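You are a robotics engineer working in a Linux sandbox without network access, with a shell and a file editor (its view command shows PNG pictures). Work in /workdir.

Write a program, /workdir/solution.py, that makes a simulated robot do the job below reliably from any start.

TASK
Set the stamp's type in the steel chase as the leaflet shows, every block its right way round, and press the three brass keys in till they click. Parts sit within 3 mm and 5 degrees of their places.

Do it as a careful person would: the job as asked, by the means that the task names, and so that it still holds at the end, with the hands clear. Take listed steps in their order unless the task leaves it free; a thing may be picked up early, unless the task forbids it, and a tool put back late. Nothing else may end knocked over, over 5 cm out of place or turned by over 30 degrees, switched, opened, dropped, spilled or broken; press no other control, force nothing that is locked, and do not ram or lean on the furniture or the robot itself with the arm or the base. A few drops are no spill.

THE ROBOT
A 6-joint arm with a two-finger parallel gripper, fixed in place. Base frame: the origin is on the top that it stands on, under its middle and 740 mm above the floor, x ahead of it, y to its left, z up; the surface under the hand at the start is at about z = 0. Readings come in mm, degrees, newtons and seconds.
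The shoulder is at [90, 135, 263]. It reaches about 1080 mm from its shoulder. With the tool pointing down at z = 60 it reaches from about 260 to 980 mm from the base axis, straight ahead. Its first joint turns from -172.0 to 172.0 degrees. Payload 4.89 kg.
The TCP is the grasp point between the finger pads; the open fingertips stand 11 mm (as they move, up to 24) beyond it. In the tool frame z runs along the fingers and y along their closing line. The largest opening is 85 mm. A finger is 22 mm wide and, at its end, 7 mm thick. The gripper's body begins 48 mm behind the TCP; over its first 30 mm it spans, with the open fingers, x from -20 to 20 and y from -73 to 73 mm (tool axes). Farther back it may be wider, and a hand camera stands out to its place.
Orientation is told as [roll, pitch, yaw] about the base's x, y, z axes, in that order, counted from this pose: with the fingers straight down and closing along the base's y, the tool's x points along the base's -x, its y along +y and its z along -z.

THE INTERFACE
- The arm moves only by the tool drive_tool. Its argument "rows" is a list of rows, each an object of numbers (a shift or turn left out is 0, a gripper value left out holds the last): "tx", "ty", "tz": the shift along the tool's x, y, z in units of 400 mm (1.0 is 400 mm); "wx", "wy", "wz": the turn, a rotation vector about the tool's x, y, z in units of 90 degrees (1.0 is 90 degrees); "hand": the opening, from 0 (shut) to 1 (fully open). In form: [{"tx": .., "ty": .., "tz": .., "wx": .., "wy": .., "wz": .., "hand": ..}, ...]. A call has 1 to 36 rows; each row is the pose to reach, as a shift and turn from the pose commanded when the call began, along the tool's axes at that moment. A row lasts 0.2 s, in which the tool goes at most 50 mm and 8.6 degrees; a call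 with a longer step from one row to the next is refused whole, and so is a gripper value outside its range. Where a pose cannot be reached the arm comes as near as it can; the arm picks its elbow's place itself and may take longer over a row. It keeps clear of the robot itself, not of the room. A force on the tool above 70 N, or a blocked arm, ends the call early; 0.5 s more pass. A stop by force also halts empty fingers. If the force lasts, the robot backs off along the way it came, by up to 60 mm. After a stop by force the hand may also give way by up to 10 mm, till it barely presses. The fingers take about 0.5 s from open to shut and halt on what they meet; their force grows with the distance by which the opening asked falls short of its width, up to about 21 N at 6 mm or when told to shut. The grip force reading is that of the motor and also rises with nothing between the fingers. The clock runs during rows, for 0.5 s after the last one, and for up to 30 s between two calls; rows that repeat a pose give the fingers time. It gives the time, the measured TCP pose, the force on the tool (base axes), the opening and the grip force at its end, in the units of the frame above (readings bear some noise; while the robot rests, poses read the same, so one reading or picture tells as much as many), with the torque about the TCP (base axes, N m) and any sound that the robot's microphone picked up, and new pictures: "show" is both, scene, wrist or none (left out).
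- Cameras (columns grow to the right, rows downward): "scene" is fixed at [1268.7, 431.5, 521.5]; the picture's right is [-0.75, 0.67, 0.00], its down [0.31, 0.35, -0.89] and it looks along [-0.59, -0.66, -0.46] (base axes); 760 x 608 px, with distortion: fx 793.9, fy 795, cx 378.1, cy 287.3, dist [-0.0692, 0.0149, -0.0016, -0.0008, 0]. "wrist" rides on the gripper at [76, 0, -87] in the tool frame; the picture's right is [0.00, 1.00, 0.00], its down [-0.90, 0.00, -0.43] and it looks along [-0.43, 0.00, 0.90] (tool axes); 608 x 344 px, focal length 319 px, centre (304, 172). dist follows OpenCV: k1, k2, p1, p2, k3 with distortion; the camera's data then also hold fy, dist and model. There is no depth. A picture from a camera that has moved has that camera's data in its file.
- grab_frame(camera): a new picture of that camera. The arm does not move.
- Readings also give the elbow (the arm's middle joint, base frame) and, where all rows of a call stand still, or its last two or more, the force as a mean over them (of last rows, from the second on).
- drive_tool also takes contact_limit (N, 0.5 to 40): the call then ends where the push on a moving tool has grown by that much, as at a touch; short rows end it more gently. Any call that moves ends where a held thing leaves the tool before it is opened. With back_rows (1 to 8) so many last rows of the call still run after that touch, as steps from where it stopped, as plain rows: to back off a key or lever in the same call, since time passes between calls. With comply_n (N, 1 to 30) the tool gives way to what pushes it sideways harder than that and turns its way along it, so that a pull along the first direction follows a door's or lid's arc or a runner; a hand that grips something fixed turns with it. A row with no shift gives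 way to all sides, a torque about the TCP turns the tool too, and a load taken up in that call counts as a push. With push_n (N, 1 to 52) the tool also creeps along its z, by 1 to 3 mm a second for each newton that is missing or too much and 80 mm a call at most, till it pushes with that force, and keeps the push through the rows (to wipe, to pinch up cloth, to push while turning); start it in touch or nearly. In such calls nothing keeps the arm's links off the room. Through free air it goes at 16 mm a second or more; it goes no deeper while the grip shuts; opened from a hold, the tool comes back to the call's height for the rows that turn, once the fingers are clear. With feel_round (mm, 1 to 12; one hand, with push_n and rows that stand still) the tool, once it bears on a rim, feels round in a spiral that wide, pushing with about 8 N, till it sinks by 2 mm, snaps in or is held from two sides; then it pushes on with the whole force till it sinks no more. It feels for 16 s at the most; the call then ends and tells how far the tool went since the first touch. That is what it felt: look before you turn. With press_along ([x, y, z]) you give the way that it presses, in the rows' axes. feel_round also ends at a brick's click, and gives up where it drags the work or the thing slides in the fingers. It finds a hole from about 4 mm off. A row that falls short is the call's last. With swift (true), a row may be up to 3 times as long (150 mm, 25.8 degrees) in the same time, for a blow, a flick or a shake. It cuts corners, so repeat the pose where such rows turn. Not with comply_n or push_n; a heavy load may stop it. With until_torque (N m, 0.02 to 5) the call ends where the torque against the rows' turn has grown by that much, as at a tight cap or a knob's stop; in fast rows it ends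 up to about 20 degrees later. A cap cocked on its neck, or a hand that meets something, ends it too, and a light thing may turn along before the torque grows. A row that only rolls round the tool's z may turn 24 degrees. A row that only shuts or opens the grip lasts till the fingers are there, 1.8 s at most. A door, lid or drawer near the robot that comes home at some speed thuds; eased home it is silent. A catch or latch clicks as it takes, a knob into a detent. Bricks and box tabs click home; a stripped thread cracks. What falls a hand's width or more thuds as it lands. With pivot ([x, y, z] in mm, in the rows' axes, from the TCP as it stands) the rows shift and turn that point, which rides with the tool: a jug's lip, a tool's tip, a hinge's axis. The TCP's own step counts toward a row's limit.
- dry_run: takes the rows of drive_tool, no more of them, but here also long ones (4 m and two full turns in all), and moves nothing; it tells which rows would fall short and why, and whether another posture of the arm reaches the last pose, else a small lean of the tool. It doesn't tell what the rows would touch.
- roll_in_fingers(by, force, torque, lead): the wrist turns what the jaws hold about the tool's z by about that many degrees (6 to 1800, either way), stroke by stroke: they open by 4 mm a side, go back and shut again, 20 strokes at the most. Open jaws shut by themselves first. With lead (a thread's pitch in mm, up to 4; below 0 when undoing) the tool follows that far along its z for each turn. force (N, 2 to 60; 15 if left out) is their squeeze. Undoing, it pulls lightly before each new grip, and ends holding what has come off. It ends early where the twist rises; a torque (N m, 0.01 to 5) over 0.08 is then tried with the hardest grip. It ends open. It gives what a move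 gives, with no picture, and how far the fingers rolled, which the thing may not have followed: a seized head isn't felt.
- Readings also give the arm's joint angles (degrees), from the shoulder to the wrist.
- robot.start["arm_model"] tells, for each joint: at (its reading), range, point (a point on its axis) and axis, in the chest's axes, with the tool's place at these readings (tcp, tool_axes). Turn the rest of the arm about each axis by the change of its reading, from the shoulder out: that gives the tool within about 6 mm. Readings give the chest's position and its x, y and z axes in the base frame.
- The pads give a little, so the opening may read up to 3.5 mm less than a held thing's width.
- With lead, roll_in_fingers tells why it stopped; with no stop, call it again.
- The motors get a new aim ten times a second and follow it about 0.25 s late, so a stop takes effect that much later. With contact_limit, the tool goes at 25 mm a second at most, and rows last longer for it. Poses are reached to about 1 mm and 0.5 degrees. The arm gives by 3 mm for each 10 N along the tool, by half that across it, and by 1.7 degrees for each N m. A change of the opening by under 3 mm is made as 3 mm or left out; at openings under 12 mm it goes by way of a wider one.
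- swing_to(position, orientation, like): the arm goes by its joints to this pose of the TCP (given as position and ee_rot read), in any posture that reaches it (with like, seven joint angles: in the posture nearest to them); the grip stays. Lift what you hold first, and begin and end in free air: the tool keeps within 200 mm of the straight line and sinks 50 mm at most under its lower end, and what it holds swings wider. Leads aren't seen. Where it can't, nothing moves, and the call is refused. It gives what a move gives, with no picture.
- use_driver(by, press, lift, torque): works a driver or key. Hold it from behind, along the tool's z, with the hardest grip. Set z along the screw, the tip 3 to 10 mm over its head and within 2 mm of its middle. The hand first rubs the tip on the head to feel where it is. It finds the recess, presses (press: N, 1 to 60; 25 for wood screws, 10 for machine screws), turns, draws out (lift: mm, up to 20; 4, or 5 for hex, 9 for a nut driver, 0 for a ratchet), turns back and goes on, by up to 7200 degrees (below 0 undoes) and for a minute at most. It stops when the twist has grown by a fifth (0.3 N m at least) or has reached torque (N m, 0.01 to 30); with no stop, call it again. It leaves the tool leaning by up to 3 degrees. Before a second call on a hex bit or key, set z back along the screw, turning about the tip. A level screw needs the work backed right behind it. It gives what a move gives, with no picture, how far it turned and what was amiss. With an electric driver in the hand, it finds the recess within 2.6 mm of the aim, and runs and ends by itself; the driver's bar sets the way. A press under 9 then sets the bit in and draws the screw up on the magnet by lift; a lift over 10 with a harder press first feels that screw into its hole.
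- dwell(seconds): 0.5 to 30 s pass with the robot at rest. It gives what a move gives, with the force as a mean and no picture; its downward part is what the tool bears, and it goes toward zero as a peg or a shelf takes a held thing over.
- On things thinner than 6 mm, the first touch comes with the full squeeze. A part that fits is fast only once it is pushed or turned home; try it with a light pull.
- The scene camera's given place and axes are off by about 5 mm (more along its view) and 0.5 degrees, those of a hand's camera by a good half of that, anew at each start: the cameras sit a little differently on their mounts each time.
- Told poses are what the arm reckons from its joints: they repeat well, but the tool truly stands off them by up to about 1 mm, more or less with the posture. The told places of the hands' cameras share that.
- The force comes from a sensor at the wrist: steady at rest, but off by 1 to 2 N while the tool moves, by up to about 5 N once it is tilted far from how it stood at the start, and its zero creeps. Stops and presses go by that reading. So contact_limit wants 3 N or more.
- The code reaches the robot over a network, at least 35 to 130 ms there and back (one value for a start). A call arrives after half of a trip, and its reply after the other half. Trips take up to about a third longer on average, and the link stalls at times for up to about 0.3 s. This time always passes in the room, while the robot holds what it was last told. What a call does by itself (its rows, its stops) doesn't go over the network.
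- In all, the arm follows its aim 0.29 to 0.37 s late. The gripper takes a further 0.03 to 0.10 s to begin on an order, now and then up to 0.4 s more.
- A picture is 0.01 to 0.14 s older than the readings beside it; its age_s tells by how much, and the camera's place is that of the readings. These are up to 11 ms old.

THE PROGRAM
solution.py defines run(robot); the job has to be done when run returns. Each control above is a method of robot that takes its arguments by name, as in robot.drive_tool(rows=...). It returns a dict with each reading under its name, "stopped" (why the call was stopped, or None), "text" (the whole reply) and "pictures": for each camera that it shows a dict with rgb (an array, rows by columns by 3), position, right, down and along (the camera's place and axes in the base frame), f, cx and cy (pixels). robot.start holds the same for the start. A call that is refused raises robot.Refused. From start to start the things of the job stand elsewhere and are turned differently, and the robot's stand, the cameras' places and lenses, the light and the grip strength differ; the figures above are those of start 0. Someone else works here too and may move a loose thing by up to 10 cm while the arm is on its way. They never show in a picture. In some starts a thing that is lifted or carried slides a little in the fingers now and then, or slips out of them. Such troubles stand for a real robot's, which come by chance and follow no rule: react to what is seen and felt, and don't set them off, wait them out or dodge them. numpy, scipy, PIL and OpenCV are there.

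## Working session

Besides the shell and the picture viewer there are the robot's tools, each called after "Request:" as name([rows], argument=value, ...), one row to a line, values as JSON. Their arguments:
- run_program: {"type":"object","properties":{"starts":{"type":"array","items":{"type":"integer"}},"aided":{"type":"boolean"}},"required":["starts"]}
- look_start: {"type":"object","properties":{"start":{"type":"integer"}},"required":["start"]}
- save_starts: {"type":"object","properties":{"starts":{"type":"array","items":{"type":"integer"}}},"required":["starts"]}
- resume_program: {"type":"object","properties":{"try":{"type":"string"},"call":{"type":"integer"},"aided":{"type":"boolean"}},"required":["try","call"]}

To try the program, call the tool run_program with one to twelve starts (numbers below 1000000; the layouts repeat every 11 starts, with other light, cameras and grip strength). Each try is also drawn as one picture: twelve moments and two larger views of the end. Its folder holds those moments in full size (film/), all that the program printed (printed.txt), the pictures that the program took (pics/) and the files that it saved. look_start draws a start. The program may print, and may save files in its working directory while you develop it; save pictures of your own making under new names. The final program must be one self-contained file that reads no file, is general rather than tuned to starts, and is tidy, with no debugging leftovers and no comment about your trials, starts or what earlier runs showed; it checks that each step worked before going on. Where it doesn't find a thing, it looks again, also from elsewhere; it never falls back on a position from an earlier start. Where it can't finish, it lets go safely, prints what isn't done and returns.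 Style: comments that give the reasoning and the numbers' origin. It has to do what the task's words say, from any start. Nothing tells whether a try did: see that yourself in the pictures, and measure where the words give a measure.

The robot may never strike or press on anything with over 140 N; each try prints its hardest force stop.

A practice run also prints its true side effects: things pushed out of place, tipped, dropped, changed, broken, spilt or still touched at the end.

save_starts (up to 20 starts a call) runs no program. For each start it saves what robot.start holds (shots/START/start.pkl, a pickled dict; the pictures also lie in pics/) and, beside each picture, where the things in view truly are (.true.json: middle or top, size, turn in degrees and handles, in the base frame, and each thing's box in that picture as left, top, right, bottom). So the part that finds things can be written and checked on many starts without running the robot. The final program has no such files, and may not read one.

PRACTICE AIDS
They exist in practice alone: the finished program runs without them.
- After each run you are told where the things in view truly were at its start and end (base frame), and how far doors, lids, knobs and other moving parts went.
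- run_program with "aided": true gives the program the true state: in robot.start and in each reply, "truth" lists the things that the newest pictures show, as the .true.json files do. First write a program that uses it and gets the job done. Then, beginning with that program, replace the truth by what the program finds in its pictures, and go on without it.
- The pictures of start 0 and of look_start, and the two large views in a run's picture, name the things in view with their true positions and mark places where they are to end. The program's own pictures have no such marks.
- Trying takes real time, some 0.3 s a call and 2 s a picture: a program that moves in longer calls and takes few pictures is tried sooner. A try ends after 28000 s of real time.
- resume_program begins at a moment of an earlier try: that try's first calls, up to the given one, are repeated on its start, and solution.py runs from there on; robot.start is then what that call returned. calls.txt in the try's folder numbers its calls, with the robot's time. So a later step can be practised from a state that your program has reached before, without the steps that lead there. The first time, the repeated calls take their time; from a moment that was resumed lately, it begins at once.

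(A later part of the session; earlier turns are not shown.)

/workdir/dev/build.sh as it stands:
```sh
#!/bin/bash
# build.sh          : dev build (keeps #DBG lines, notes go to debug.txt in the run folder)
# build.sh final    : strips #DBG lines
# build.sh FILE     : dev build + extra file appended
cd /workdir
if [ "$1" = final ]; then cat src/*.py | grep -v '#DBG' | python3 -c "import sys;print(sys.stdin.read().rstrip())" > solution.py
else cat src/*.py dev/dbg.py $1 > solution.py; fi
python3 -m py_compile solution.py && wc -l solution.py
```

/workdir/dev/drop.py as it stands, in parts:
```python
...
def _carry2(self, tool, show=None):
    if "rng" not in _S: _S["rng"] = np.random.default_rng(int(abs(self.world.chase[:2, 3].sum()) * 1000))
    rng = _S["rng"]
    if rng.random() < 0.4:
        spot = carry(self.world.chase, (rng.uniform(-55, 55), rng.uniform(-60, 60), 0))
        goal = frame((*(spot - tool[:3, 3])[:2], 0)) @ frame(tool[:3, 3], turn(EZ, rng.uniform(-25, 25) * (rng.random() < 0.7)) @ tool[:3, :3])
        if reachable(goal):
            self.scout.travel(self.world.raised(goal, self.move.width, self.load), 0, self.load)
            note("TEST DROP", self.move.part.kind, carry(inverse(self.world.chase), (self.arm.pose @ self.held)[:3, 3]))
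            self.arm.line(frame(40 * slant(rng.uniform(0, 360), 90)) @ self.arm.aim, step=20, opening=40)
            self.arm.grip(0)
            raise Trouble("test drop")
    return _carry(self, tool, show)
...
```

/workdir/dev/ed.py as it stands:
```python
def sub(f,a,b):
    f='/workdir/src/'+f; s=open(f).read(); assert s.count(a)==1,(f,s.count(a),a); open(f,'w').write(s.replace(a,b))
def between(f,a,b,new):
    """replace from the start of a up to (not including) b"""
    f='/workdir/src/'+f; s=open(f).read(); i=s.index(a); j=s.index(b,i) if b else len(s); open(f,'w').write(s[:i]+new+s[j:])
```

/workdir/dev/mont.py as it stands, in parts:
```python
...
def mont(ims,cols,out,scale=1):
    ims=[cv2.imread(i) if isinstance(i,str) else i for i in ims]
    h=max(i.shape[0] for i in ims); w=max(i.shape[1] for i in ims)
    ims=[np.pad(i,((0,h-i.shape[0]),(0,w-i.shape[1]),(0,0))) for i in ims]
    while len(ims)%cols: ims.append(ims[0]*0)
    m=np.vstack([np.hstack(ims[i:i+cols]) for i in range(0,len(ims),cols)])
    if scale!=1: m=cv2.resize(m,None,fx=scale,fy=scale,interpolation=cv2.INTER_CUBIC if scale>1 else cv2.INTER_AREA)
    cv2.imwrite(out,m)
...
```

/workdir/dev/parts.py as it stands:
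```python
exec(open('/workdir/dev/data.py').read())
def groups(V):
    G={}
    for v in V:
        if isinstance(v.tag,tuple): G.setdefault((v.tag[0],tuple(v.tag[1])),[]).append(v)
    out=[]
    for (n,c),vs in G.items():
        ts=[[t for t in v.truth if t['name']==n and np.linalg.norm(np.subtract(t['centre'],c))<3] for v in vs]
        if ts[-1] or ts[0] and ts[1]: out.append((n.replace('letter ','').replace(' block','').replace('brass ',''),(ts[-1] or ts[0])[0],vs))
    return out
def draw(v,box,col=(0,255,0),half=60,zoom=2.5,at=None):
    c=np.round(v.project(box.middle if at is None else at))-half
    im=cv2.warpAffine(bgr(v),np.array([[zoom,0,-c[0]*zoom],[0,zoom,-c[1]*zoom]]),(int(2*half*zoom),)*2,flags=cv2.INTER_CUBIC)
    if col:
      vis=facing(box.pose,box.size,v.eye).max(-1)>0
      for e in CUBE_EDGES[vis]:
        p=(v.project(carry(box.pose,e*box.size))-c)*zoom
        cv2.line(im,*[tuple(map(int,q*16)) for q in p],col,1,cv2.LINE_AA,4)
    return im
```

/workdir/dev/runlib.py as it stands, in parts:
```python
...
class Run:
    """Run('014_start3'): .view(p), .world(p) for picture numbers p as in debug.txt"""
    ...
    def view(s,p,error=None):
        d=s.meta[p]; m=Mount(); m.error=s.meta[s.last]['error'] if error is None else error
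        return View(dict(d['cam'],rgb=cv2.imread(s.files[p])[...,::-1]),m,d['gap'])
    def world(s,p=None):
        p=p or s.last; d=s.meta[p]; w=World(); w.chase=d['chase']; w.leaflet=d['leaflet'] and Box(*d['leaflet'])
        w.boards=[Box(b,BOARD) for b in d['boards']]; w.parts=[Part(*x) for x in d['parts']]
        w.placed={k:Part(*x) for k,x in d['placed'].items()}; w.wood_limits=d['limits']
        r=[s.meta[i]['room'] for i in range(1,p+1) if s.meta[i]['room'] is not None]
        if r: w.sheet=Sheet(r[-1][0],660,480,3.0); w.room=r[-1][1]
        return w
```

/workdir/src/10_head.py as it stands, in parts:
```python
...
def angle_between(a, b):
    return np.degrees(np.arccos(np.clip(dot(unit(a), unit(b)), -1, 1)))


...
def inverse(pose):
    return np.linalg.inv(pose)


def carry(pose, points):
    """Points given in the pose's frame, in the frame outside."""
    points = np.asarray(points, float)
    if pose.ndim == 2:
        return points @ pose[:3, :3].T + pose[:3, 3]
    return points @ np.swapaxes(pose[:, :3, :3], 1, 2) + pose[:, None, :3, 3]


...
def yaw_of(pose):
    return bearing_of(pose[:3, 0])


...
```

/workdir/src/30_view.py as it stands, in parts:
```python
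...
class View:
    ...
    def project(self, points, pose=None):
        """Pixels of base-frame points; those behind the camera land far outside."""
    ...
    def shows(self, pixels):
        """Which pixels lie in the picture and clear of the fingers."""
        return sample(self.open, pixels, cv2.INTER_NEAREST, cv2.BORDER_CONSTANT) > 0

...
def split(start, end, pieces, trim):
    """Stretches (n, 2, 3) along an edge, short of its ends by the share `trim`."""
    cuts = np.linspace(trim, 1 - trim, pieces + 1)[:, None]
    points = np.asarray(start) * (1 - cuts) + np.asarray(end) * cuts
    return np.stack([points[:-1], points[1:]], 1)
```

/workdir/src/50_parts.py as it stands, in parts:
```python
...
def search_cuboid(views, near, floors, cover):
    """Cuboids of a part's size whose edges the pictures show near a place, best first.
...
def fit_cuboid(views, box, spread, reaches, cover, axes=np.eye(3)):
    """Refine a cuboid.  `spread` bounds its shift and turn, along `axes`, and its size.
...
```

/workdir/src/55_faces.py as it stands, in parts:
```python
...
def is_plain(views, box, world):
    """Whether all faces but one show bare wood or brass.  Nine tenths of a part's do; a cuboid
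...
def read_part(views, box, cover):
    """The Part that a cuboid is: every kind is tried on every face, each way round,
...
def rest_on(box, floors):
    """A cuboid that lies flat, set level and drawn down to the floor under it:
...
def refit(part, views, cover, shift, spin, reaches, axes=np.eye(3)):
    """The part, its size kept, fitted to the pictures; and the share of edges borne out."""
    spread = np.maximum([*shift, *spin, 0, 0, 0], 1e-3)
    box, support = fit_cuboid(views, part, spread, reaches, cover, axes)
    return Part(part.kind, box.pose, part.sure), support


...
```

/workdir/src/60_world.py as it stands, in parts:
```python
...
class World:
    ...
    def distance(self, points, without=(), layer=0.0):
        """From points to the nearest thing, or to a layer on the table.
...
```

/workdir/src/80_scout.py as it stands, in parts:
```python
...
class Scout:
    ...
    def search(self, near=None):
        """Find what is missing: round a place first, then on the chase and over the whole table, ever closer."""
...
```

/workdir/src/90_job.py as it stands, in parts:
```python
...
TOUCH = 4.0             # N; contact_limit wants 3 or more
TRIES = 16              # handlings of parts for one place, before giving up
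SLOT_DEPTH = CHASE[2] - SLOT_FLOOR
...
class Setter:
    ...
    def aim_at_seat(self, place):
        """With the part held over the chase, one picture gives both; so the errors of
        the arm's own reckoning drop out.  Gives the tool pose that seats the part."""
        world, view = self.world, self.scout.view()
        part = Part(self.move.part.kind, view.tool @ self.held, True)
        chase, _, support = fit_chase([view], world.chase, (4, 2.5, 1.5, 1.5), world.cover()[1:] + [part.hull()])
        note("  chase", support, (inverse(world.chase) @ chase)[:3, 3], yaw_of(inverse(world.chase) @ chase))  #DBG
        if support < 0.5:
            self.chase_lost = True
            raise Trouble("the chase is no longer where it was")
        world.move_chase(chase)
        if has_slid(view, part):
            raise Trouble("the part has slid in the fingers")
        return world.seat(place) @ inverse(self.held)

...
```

```bash
cd /workdir; grep -v "staged True\|comb.*None" runs/023_start15/debug.txt | cut -c1-170 | awk '!/None 3/ || ++n<5' | head -60
```

```text
c3 p3 293s inspect [652.3  76.3  11.6] None 3
c8 p8 308s inspect [829.7  41.   16.1] None 3
c11 p11 320s inspect [609.7  40.9  16.1] None 3
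c14 p14 330s inspect [619.8 -11.1  16.1] None 3
c17 p17 374s   comb [670.8 -40.   20.6] (heart True [675.2 -48.8  35. ] (0.85 0.83 0.79))
c20 p20 398s inspect [675.2 -48.8  26.1] (heart True [675.3 -48.7  35. ] 0.86 (0.81 0.79 0.76)) 3
c20 p20 405s stage heart skew 0 0 up 0.86 1.00 [661.8 169.2  10.1]
c21 p21 414s take heart 0.88 [ 0.1 -0.1  0.1] lean 19 21.00 31.00
c33 p24 439s inspect [661.4 168.9  11.6] (heart True [661.3 169.2  10.2] 1.00 (0.84 0.89 0.79)) 3
c33 p24 439s staged heart True
c34 p25 442s take heart 0.91 [-0.3 -0.5  0.1] lean 0 24.00 34.00
c39 p25 449s TEST DROP heart [ 43.3 -54.4  60.3]
c41 p25 451s TROUBLE heart test drop
c49 p33 478s inspect [599.7  56.9  16.1] (heart True [587.9  66.    9.9] 0.00 (0.75 0.77 0.47)) 3
c49 p33 489s stage heart skew 0 0 up 0.00 1.00 [661.8 169.2  10.1]
c51 p34 502s take heart 0.90 [-0.  -0.1 -0. ] lean 30 24.00 34.00
c63 p37 528s inspect [661.9 170.2  11.6] (heart True [661.7 169.9  10.2] 1.00 (0.85 0.90 0.77)) 3
c63 p37 528s staged heart True
c65 p38 534s take heart 0.86 [-0.2  0.2  0. ] lean 0 24.00 34.00
c70 p38 542s TEST DROP heart [-13.2  26.5  59.6]
c72 p38 544s TROUBLE heart test drop
c89 p55 604s   comb [738.8 -40.   20.6] (heart True [735.1 -47.4  34.6] (0.83 0.73 0.77))
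c92 p58 615s inspect [735.1 -47.4  26.1] (heart True [735.3 -47.7  34.6] 0.65 (0.82 0.85 0.85)) 3
c92 p58 621s stage heart skew 0 0 up 0.65 1.00 [661.8 169.2  10.1]
c93 p59 627s take heart 0.98 [-0.3  0.8 -0. ] lean 35 21.00 31.00
c105 p62 651s inspect [662.5 170.   11.6] (heart True [662.4 169.5  10.1] 1.00 (0.84 0.84 0.79)) 3
c105 p62 651s staged heart True
c106 p63 655s take heart 0.89 [ 0.1 -0.3  0.1] lean 0 24.00 34.00
c111 p64 662s   chase 0.81 [ 0.1 -0.7  3.5] 1.45
c111 p64 662s   held 0.79 [-0.3 -0.   0. ] [0.  0.7 0. ] ((heart block [ 0.1 -0.6  0.6] 0 0))
c113 p64 666s   down [-6.3 -0.2  7.5]
c119 p64 674s   down [-13.6   0.9   7.6]
c125 p64 682s   down [-14.5   0.3   7.5]
c131 p64 690s   down [-14.3  -0.9   7.5]
c132 p64 691s TROUBLE heart the heart does not go down into its slot
c241 p164 1181s TROUBLE heart it is not in sight
```

```bash
cd /workdir && cat > /tmp/v.py <<'E'
exec(open('/workdir/dev/runlib.py').read())
r=Run('023_start15'); last=None
for p in range(1,70):
    T={t['name']:(t['centre'],t['yaw'],t['tilt']) for t in r.meta[p]['truth'] or []}
    now=(T.get('letter h block'),T.get('steel chase'))
    if None not in now and now!=last: print(p,r.meta[p]['c'],now); last=now
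mont([r.files[p] for p in (20,21,58,59,64,55)],3,'/workdir/v/a.png',0.8)
E
python3 /tmp/v.py
```

```text
1 1 (([692.0, -70.0, 20.0], 1.0, 0), ([722.0, -25.0, 10.0], -179.0, 0))
```

View /workdir/v/a.png

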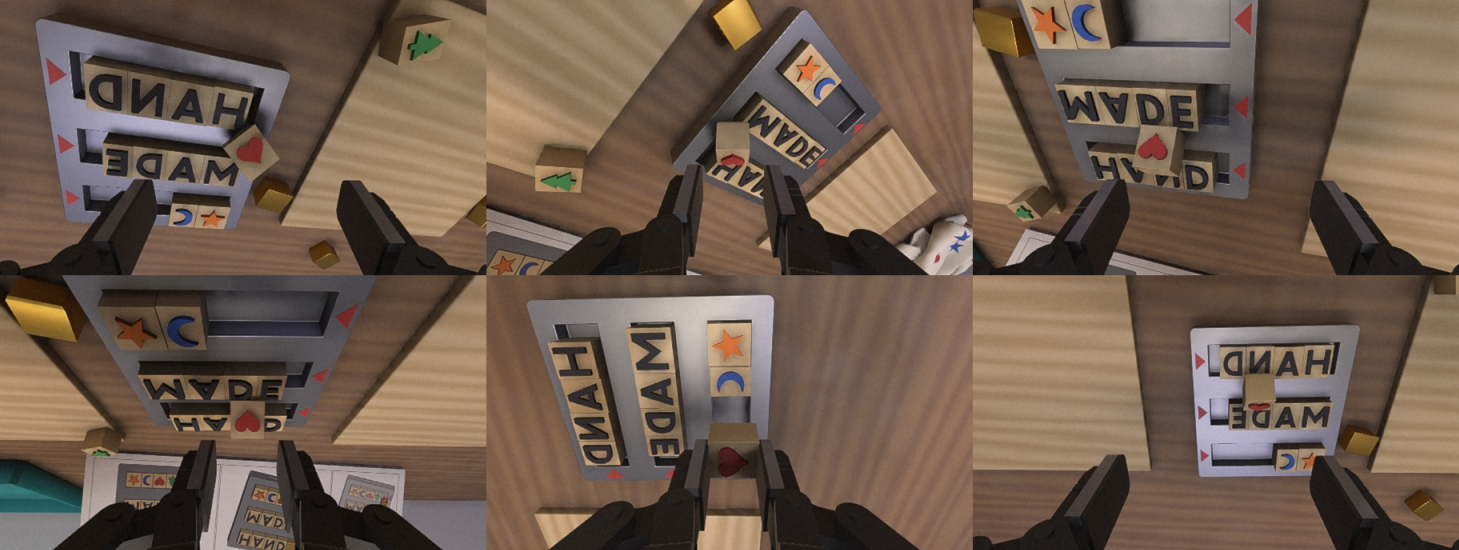

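```bash
cd /workdir && grep -h "  chase" runs/0{18,19,20,21}*/debug.txt | python3 -c "
import sys,re,numpy as np
A=np.array([[float(x) for x in re.findall(r'-?[\d.]+',l.split('chase')[1])] for l in sys.stdin])
print(len(A),A[:,0].min(),np.abs(A[:,1:]).max(0),np.percentile(np.linalg.norm(A[:,1:4],axis=1),(50,99,100)))"
python3 - <<'E'
exec(open('dev/ed.py').read())
sub('90_job.py','''        if support < 0.5:
            self.chase_lost = True
''','''        # The arm's errors stay near 1 mm.  More than that means a shove, and one picture is too little then.
        if support < 0.5 or np.linalg.norm(chase.T[3] - world.chase.T[3]) > 2.5 or angle_between(chase[:3, 0], world.chase[:3, 0]) > 0.8:
            self.chase_lost = True
''')
sub('90_job.py','''        if support < 0.5 or np.linalg.norm(chase.T[3] - world.chase.T[3]) > 2.5 or angle_between(chase[:3, 0], world.chase[:3, 0]) > 0.8:
''','''        jump = inverse(world.chase) @ chase
        if support < 0.5 or np.linalg.norm(jump[:3, 3]) > 2.5 or abs(yaw_of(jump)) > 0.8:
''')
E
python3 dev/mkresume.py 022_start15 60
```

```text
167 0.81 [1.   1.3  0.7  0.29] [0.41231056 1.14319436 1.396424  ]
2049 solution.py
```

Request:
resume_program(try="022_start15", call=513, aided=true)

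```text
start 15: the program ran to its end; ended at 2390 s after 288 calls; force stops 0; side effects: none; picture: runs/024_start15/film.png
truly, at the start (base frame, mm): letter h block middle [806.0, -81.0, 12.0], turned -103.0 degrees; letter a block middle [1014.0, 8.0, 21.0], turned -145.0 degrees; letter n block middle [951.0, -125.0, 21.0], turned -10.0 degrees; letter d block middle [868.0, 11.0, 21.0], turned 175.0 degrees; letter m block middle [996.0, -53.0, 21.0], turned -88.0 degrees; letter a block middle [709.0, -123.0, 12.0], turned -54.0 degrees; letter d block middle [932.0, 11.0, 21.0], turned 6.0 degrees; letter e block middle [1021.0, -187.0, 12.0], turned 152.0 degrees; star block middle [512.0, -53.0, 21.0], turned 174.0 degrees; moon block middle [662.0, -126.0, 12.0], turned -91.0 degrees; heart block middle [459.0, -130.0, 21.0], turned 7.0 degrees; tree block middle [602.0, -129.0, 21.0], turned 113.0 degrees; brass key middle [633.0, 11.0, 8.0], turned 75.0 degrees; brass key middle [544.0, 90.0, 8.0], turned 55.0 degrees; brass key middle [400.0, -1.0, 12.0], turned -172.0 degrees; ornament board middle [512.0, -53.0, 5.0], turned 180.0 degrees
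truly, at the end (base frame, mm): letter h block middle [684.0, -70.0, 20.0], turned 1.0 degrees; letter a block middle [708.0, -25.0, 20.0], turned -179.0 degrees; letter n block middle [726.0, -69.0, 20.0], turned 1.0 degrees; letter d block middle [746.0, -68.0, 20.0], turned -179.0 degrees; letter m block middle [685.0, -26.0, 20.0], turned -179.0 degrees; letter a block middle [705.0, -69.0, 20.0], turned -179.0 degrees; letter d block middle [729.0, -25.0, 20.0], turned -179.0 degrees; letter e block middle [746.0, -24.0, 20.0], turned -179.0 degrees; star block middle [683.0, 18.0, 20.0], turned -179.0 degrees; moon block middle [703.0, 19.0, 20.0], turned -179.0 degrees; heart block middle [723.0, 19.0, 20.0], turned -179.0 degrees; tree block middle [743.0, 19.0, 20.0], turned -179.0 degrees; brass key middle [764.0, -68.0, 19.0], turned -179.0 degrees; brass key middle [763.0, -24.0, 19.0], turned -179.0 degrees; brass key middle [762.0, 20.0, 19.0], turned -178.0 degrees; steel chase middle [722.0, -25.0, 10.0], turned -179.0 degrees
Row 3, heart: the chase is no longer where it was.
Row 3, key: the part slipped out.
Row 3, key: the part slipped out.
Row 3, key: the part slipped out.
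[]
```

```bash
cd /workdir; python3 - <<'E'
import glob,re
from collections import Counter
tot=Counter(); sl=Counter()
for f in sorted(glob.glob('runs/0[12]*/debug.txt')):
    if f<'runs/018': continue
    L=open(f).read().split('\n'); has=any('slipped' in l for l in L); s=''
    for i,l in enumerate(L):
        m=re.search(r' take (\w+) .*lean (\d+) ([\d.]+)',l)
        if not m: continue
        staging=' stage ' in L[i-1]; slip='left the tool' in L[i+1]
        k=('key' if m[1]=='key' else 'block','stage' if staging else 'set')
        s+=('K' if m[1]=='key' else 'B') if slip else ('k' if m[1]=='key' else 'b')
        if slip: s+='(%s%s r%s)'%('stage' if staging else '',m[2] if staging else '',re.search(r'row (\d+)',L[i+1])[1])
        if has: tot[k]+=1; sl[k]+=slip
    print(f.split('/')[1],s)
for k in tot: print(k,sl[k],tot[k])
E
```

```text
018_start6 bbbbbbbbbbB( r13)bbbB( r6)bbbkkK( r4)K(stage40 r5)K(stage45 r10)kkkkkkK( r9)k
018_start7 bbbbbbbbbbbbbbbbkkkkkkkk
019_start1 bB(stage45 r6)bbbbbbbbbbB(stage35 r4)bbbbbbbkkkK( r4)kkk
019_start2 bbbbbbbbbbbbbbbbbkkkkkk
019_start4 bbbbbbbbbbbbbbbbkkkkkkkk
019_start5 bbbbbbbbbbbbbkkK(stage4 r5)K(stage0 r3)K(stage0 r3)kkkkkk
020_start0 bbbbbbbbbbbbbbbkkkkkk
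020_start10 bbbbbbbbB(stage40 r4)bbbB(stage45 r10)bbbbbbbbB( r5)bkkkK(stage40 r12)K(stage40 r4)kk
020_start8 bbbbbbbbbbbbbbbK(stage39 r15)kkkkkk
020_start9 bbbbbbbbbbbbbbbbbkkkkk
021_start13 bbbbbbbbbbbbbbbbbbbbbbbbbbbbbbbbbbbb
021_start15 B(stage35 r22)bbbbbbbbbbbbbbbbbbkk
022_start15 bbbbbB( r12)bb
023_start15 bbbbbb
024_start15 bbbbkkkkkK(stage5 r10)kK( r5)kK( r6)k
('block', 'set') 4 81
('block', 'stage') 5 39
('key', 'stage') 9 35
('key', 'set') 5 23
```

```bash
cd /workdir && sed -i 's/^TRIES = 16 /TRIES = 24 /' src/90_job.py && grep -n "sits tree" runs/019_start2/debug.txt runs/020_start9/debug.txt | cut -c1-70; grep -A2 "sits tree" runs/019_start2/debug.txt | head -3 | cut -c1-100; sed 's/rng.random() < 0.4/rng.random() < 0.72/' dev/drop.py > dev/drop2.py
```

```text
runs/019_start2/debug.txt:108:c331 p120 661s   sits tree 0.84 0.41 [-0
runs/019_start2/debug.txt:162:c447 p143 927s   sits tree 0.88 0.39 [-0
runs/020_start9/debug.txt:107:c318 p125 653s   sits tree 0.79 0.38 [0.
runs/020_start9/debug.txt:157:c435 p144 869s   sits tree 0.77 0.35 [ 0
c331 p120 661s   sits tree 0.84 0.41 [-0.8  0.7  0. ] ((tree block [-1.2  0.1  1. ] 0 0))
c331 p120 670s stage key skew 0 0 up -0.00 1.00 [ 492.4 -368.7   10. ]
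c333 p121 679s take key 0.84 [ 0.   0.3 -0.1] lean 39 24.00 34.00
```

```bash
cd /workdir && python3 - <<'E'
exec(open('/workdir/dev/runlib.py').read())
w=Run('019_start2').world(121); print(len(w.parts),len(w.placed))
w=Run('020_start9').world(126); print(len(w.parts),len(w.placed))
E
python3 dev/mkresume.py 019_start2 121 dev/drop2.py
```

```text
2 12
3 12
2076 solution.py
```

Request:
resume_program(try="019_start2", call=331, aided=true)

```text
start 2: the program ran to its end; ended at 2309 s after 378 calls; force stops 0; side effects: none; picture: runs/025_start2/film.png
truly, at the start (base frame, mm): letter h block middle [486.0, -706.0, 21.0], turned -128.0 degrees; letter a block middle [697.0, -792.0, 12.0], turned -130.0 degrees; letter n block middle [506.0, -812.0, 21.0], turned -49.0 degrees; letter d block middle [551.0, -676.0, 21.0], turned 130.0 degrees; letter m block middle [596.0, -812.0, 21.0], turned -133.0 degrees; letter a block middle [449.0, -768.0, 21.0], turned 29.0 degrees; letter d block middle [596.0, -722.0, 21.0], turned -39.0 degrees; letter e block middle [438.0, -923.0, 12.0], turned -21.0 degrees; star block middle [266.0, -471.0, 21.0], turned 129.0 degrees; moon block middle [234.0, -558.0, 21.0], turned -118.0 degrees; heart block middle [143.0, -377.0, 12.0], turned -33.0 degrees; tree block middle [206.0, -501.0, 21.0], turned 87.0 degrees; brass key middle [392.0, -393.0, 8.0], turned -126.0 degrees; brass key middle [338.0, -376.0, 8.0], turned -89.0 degrees; brass key middle [278.0, -398.0, 17.0], turned -136.0 degrees
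truly, at the end (base frame, mm): letter h block middle [365.0, -600.0, 20.0], turned -45.0 degrees; letter a block middle [414.0, -587.0, 20.0], turned 135.0 degrees; letter m block middle [397.0, -571.0, 20.0], turned 135.0 degrees; letter d block middle [429.0, -602.0, 20.0], turned 135.0 degrees; letter e block middle [441.0, -614.0, 20.0], turned 135.0 degrees; star block middle [428.0, -539.0, 20.0], turned 135.0 degrees; moon block middle [442.0, -554.0, 20.0], turned 135.0 degrees; heart block middle [456.0, -568.0, 20.0], turned 135.0 degrees; tree block middle [471.0, -583.0, 20.0], turned 135.0 degrees; brass key middle [436.0, -640.0, 38.0], turned 144.0 degrees; brass key middle [422.0, -658.0, 19.0], turned 134.0 degrees; brass key middle [453.0, -627.0, 19.0], turned 134.0 degrees; steel chase middle [424.0, -597.0, 10.0], turned 135.0 degrees; letter board middle [551.0, -767.0, 5.0], turned 135.0 degrees; ornament board middle [266.0, -471.0, 5.0], turned 135.0 degrees; stamp leaflet middle [215.0, -796.0, 133.0], turned 131.0 degrees
Row 1, key: test drop.
Row 1, key: test drop.
Row 3, key: test drop.
Row 3, key: it is not in sight.
Stopped blind
['key in row 3', 'the click of row 3']
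```

```bash
cd /workdir; grep -v "staged True\|comb.*None" runs/025_start2/debug.txt | awk '/TEST DROP/{n++} n>2' | cut -c1-130 | head -8; grep "comb" runs/025_start2/debug.txt | awk '{print $2}' | uniq -c | tr '\n' ' '
```

```text
c182 p54 967s TEST DROP key [-44.3  24.7  60.3]
c184 p54 968s TROUBLE key test drop
c187 p57 976s inspect [ 405.5 -620.8   26.1] None 3
c192 p62 986s inspect [ 270.5 -607.3   16.1] None 3
c195 p65 995s inspect [ 413.6 -761.1   16.1] None 3
c198 p68 1003s inspect [ 401.6 -478.2   16.1] None 3
c217 p86 1083s inspect [ 764.9 -867.    11.6] None 3
c221 p89 1096s inspect [ 269.1 -605.9   16.1] None 3
     16 p71      10 p111       6 p114      16 p158      10 p198       6 p201 
```

```bash
cd /workdir && grep "comb" runs/025_start2/debug.txt | grep -v None | cut -c1-140; cat > /tmp/v2.py <<'E'
exec(open('/tmp/explain.py').read())
r=Run('025_start2')
mont([r.files[p] for p in (69,70,71,112,113,114)],3,'/workdir/v/a.png',0.8)
for ps in ((69,70,71),(108,109,110,111),(112,113,114)):
    w=r.world(ps[-1]); print([(t['centre'],t['tilt']) for t in r.meta[ps[-1]]['truth'] if 'key' in t['name']], carry(inverse(w.chase),(436,-640,38)))
    explain([r.view(q) for q in ps],carry(w.chase,(-51,17,21)),w)
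E
cat > /tmp/explain.py <<'E'
exec(open('/workdir/dev/runlib.py').read())
def explain(views, near, w):
    floors, cover = w.floors(near), w.cover()
    for s, box in search_cuboid(views, near, floors, cover)[:4]:
        box,s0 = fit_cuboid(views, box, [3, 3, 3, 6, 6, 6, 3, 3, 3], (3, 2, 1.5, 1.5), cover)
        flat = rest_on(box, floors)
        part, merit = read_part(views, flat or box, cover)
        tilt = 0 if flat else 5
        part, support = refit(part, views, cover, (2, 2, 1), (tilt, tilt, 5), (2, 1.5, 1.5))
        least = min(refit(part, [view], cover, (0.3,) * 3, (0.3,) * 3, (1.5,))[1] for view in views if view.shows(view.project(part.middle)) or view is views[-1])
        print('   s %.1f s0 %.2f'%(s,s0),box.middle,(flat or box).size,'flat' if flat else 'lean',part.kind,part.sure,'support %.2f least %.2f merit %.2f'%(support,least,merit),is_plain(views,part,w),'near %.1f'%min([o.distance(part.middle) for o in cover[1:]]+[99]))
E
python3 /tmp/v2.py
```

```text
c244 p111 1206s   comb [ 447.  -645.4   20.6] (key True [ 435.5 -640.    36.9] (0.75 0.77 0.58))
c333 p198 1571s   comb [ 447.  -645.4   20.6] (key True [ 435.4 -640.    37.4] (0.78 0.75 0.66))
[([436.0, -640.0, 38.0], 41), ([422.0, -658.0, 19.0], 0), ([453.0, -627.0, 19.0], 0)] [-39.4  21.   38.4]
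   s 7.4 s0 0.79 [ 437.  -638.3   34.8] [16.1 19.9 19.8] lean key False support 0.66 least 0.61 merit -0.10 True near 7.5
   s 5.9 s0 0.59 [ 435.3 -641.1   32.1] [19.4 26.2 24.7] lean key False support 0.55 least 0.48 merit -0.62 True near 9.8
   s 5.9 s0 0.62 [ 434.4 -641.2   34.7] [18.8 21.2 25.1] lean key False support 0.77 least 0.82 merit -0.21 True near 11.4
   s 5.7 s0 0.61 [ 436.3 -639.5   32. ] [25.9 16.2 22.2] lean key False support 0.62 least 0.25 merit 0.06 True near 7.7
[([436.0, -640.0, 38.0], 41), ([422.0, -658.0, 19.0], 0), ([453.0, -627.0, 19.0], 0)] [-39.4  21.   38.4]
   s 11.5 s0 0.78 [ 435.5 -639.5   37.5] [15.7 24.1 20.2] lean key True support 0.74 least 0.73 merit 0.59 True near 12.0
   s 10.8 s0 0.66 [ 434.4 -639.9   35.8] [16.1 24.2 23.5] lean key True support 0.75 least 0.77 merit 0.58 True near 11.8
   s 8.2 s0 0.53 [ 437.1 -640.7   36.8] [21.4 24.  20.2] lean key True support 0.44 least 0.35 merit -0.08 True near 11.9
   s 7.0 s0 0.48 [ 434.4 -640.8   28.5] [25.  23.1 20.9] flat key False support 0.39 least 0.27 merit -0.32 True near 9.8
[([436.0, -640.0, 38.0], 41), ([422.0, -658.0, 19.0], 0), ([453.0, -627.0, 19.0], 0)] [-39.4  21.   38.4]
   s 6.1 s0 0.42 [ 462.4 -630.8   32. ] [24.5 20.4 23.9] flat M False support 0.49 least 0.39 merit 0.12 False near 3.2
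   s 5.3 s0 0.44 [ 454.1 -627.1   39.9] [24.5 21.5 21.3] flat H False support 0.34 least 0.25 merit 0.27 True near 11.8
   s 5.1 s0 0.39 [ 431.9 -647.3   44.7] [23.5 17.9 23. ] lean key False support 0.42 least 0.27 merit 0.04 True near 15.0
   s 5.1 s0 0.52 [ 432.8 -637.1   10.5] [22.2 19.5 24.2] lean key False support 0.49 least 0.15 merit -0.24 True near 9.3
```

View /workdir/v/a.png

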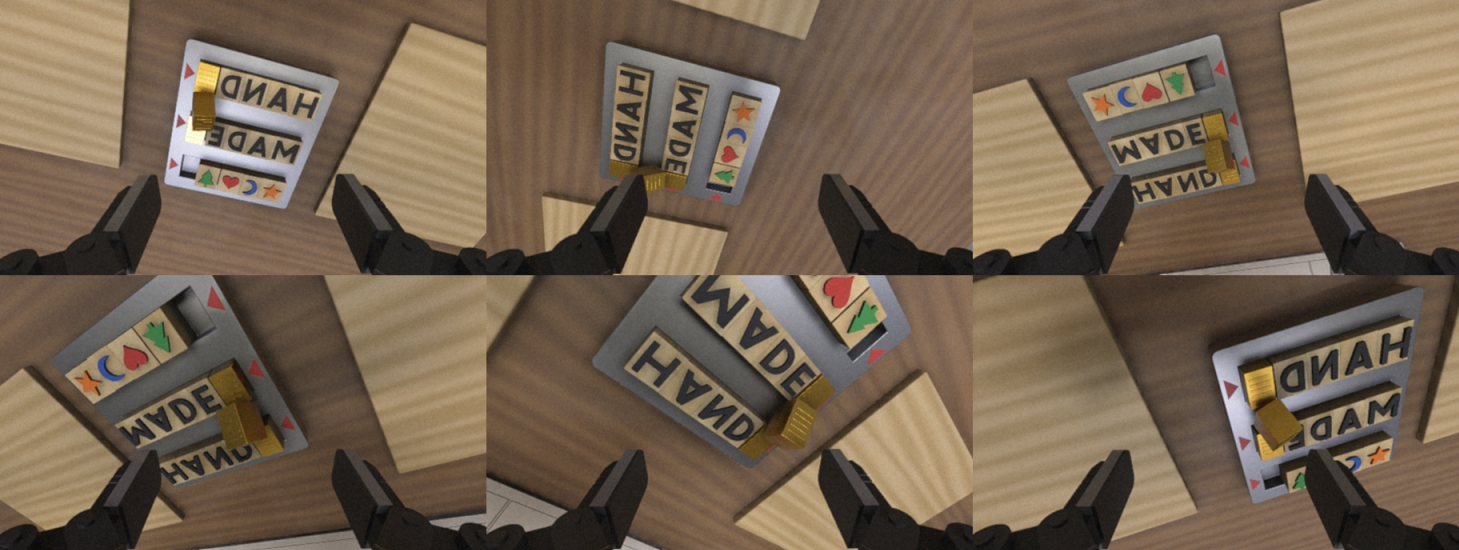

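```bash
cd /workdir && wc -l src/*.py && cat dev/build.sh
```

```text
   146 src/10_head.py
   147 src/20_arm.py
   228 src/30_view.py
    98 src/40_chase.py
   153 src/50_parts.py
   227 src/55_faces.py
   182 src/60_world.py
   112 src/70_survey.py
   174 src/75_plan.py
   180 src/80_scout.py
   336 src/90_job.py
  1983 total
#!/bin/bash
# build.sh          : dev build (keeps #DBG lines, notes go to debug.txt in the run folder)
# build.sh final    : strips #DBG lines
# build.sh FILE     : dev build + extra file appended
cd /workdir
if [ "$1" = final ]; then cat src/*.py | grep -v '#DBG' | python3 -c "import sys;print(sys.stdin.read().rstrip())" > solution.py
else cat src/*.py dev/dbg.py $1 > solution.py; fi
python3 -m py_compile solution.py && wc -l solution.py
```

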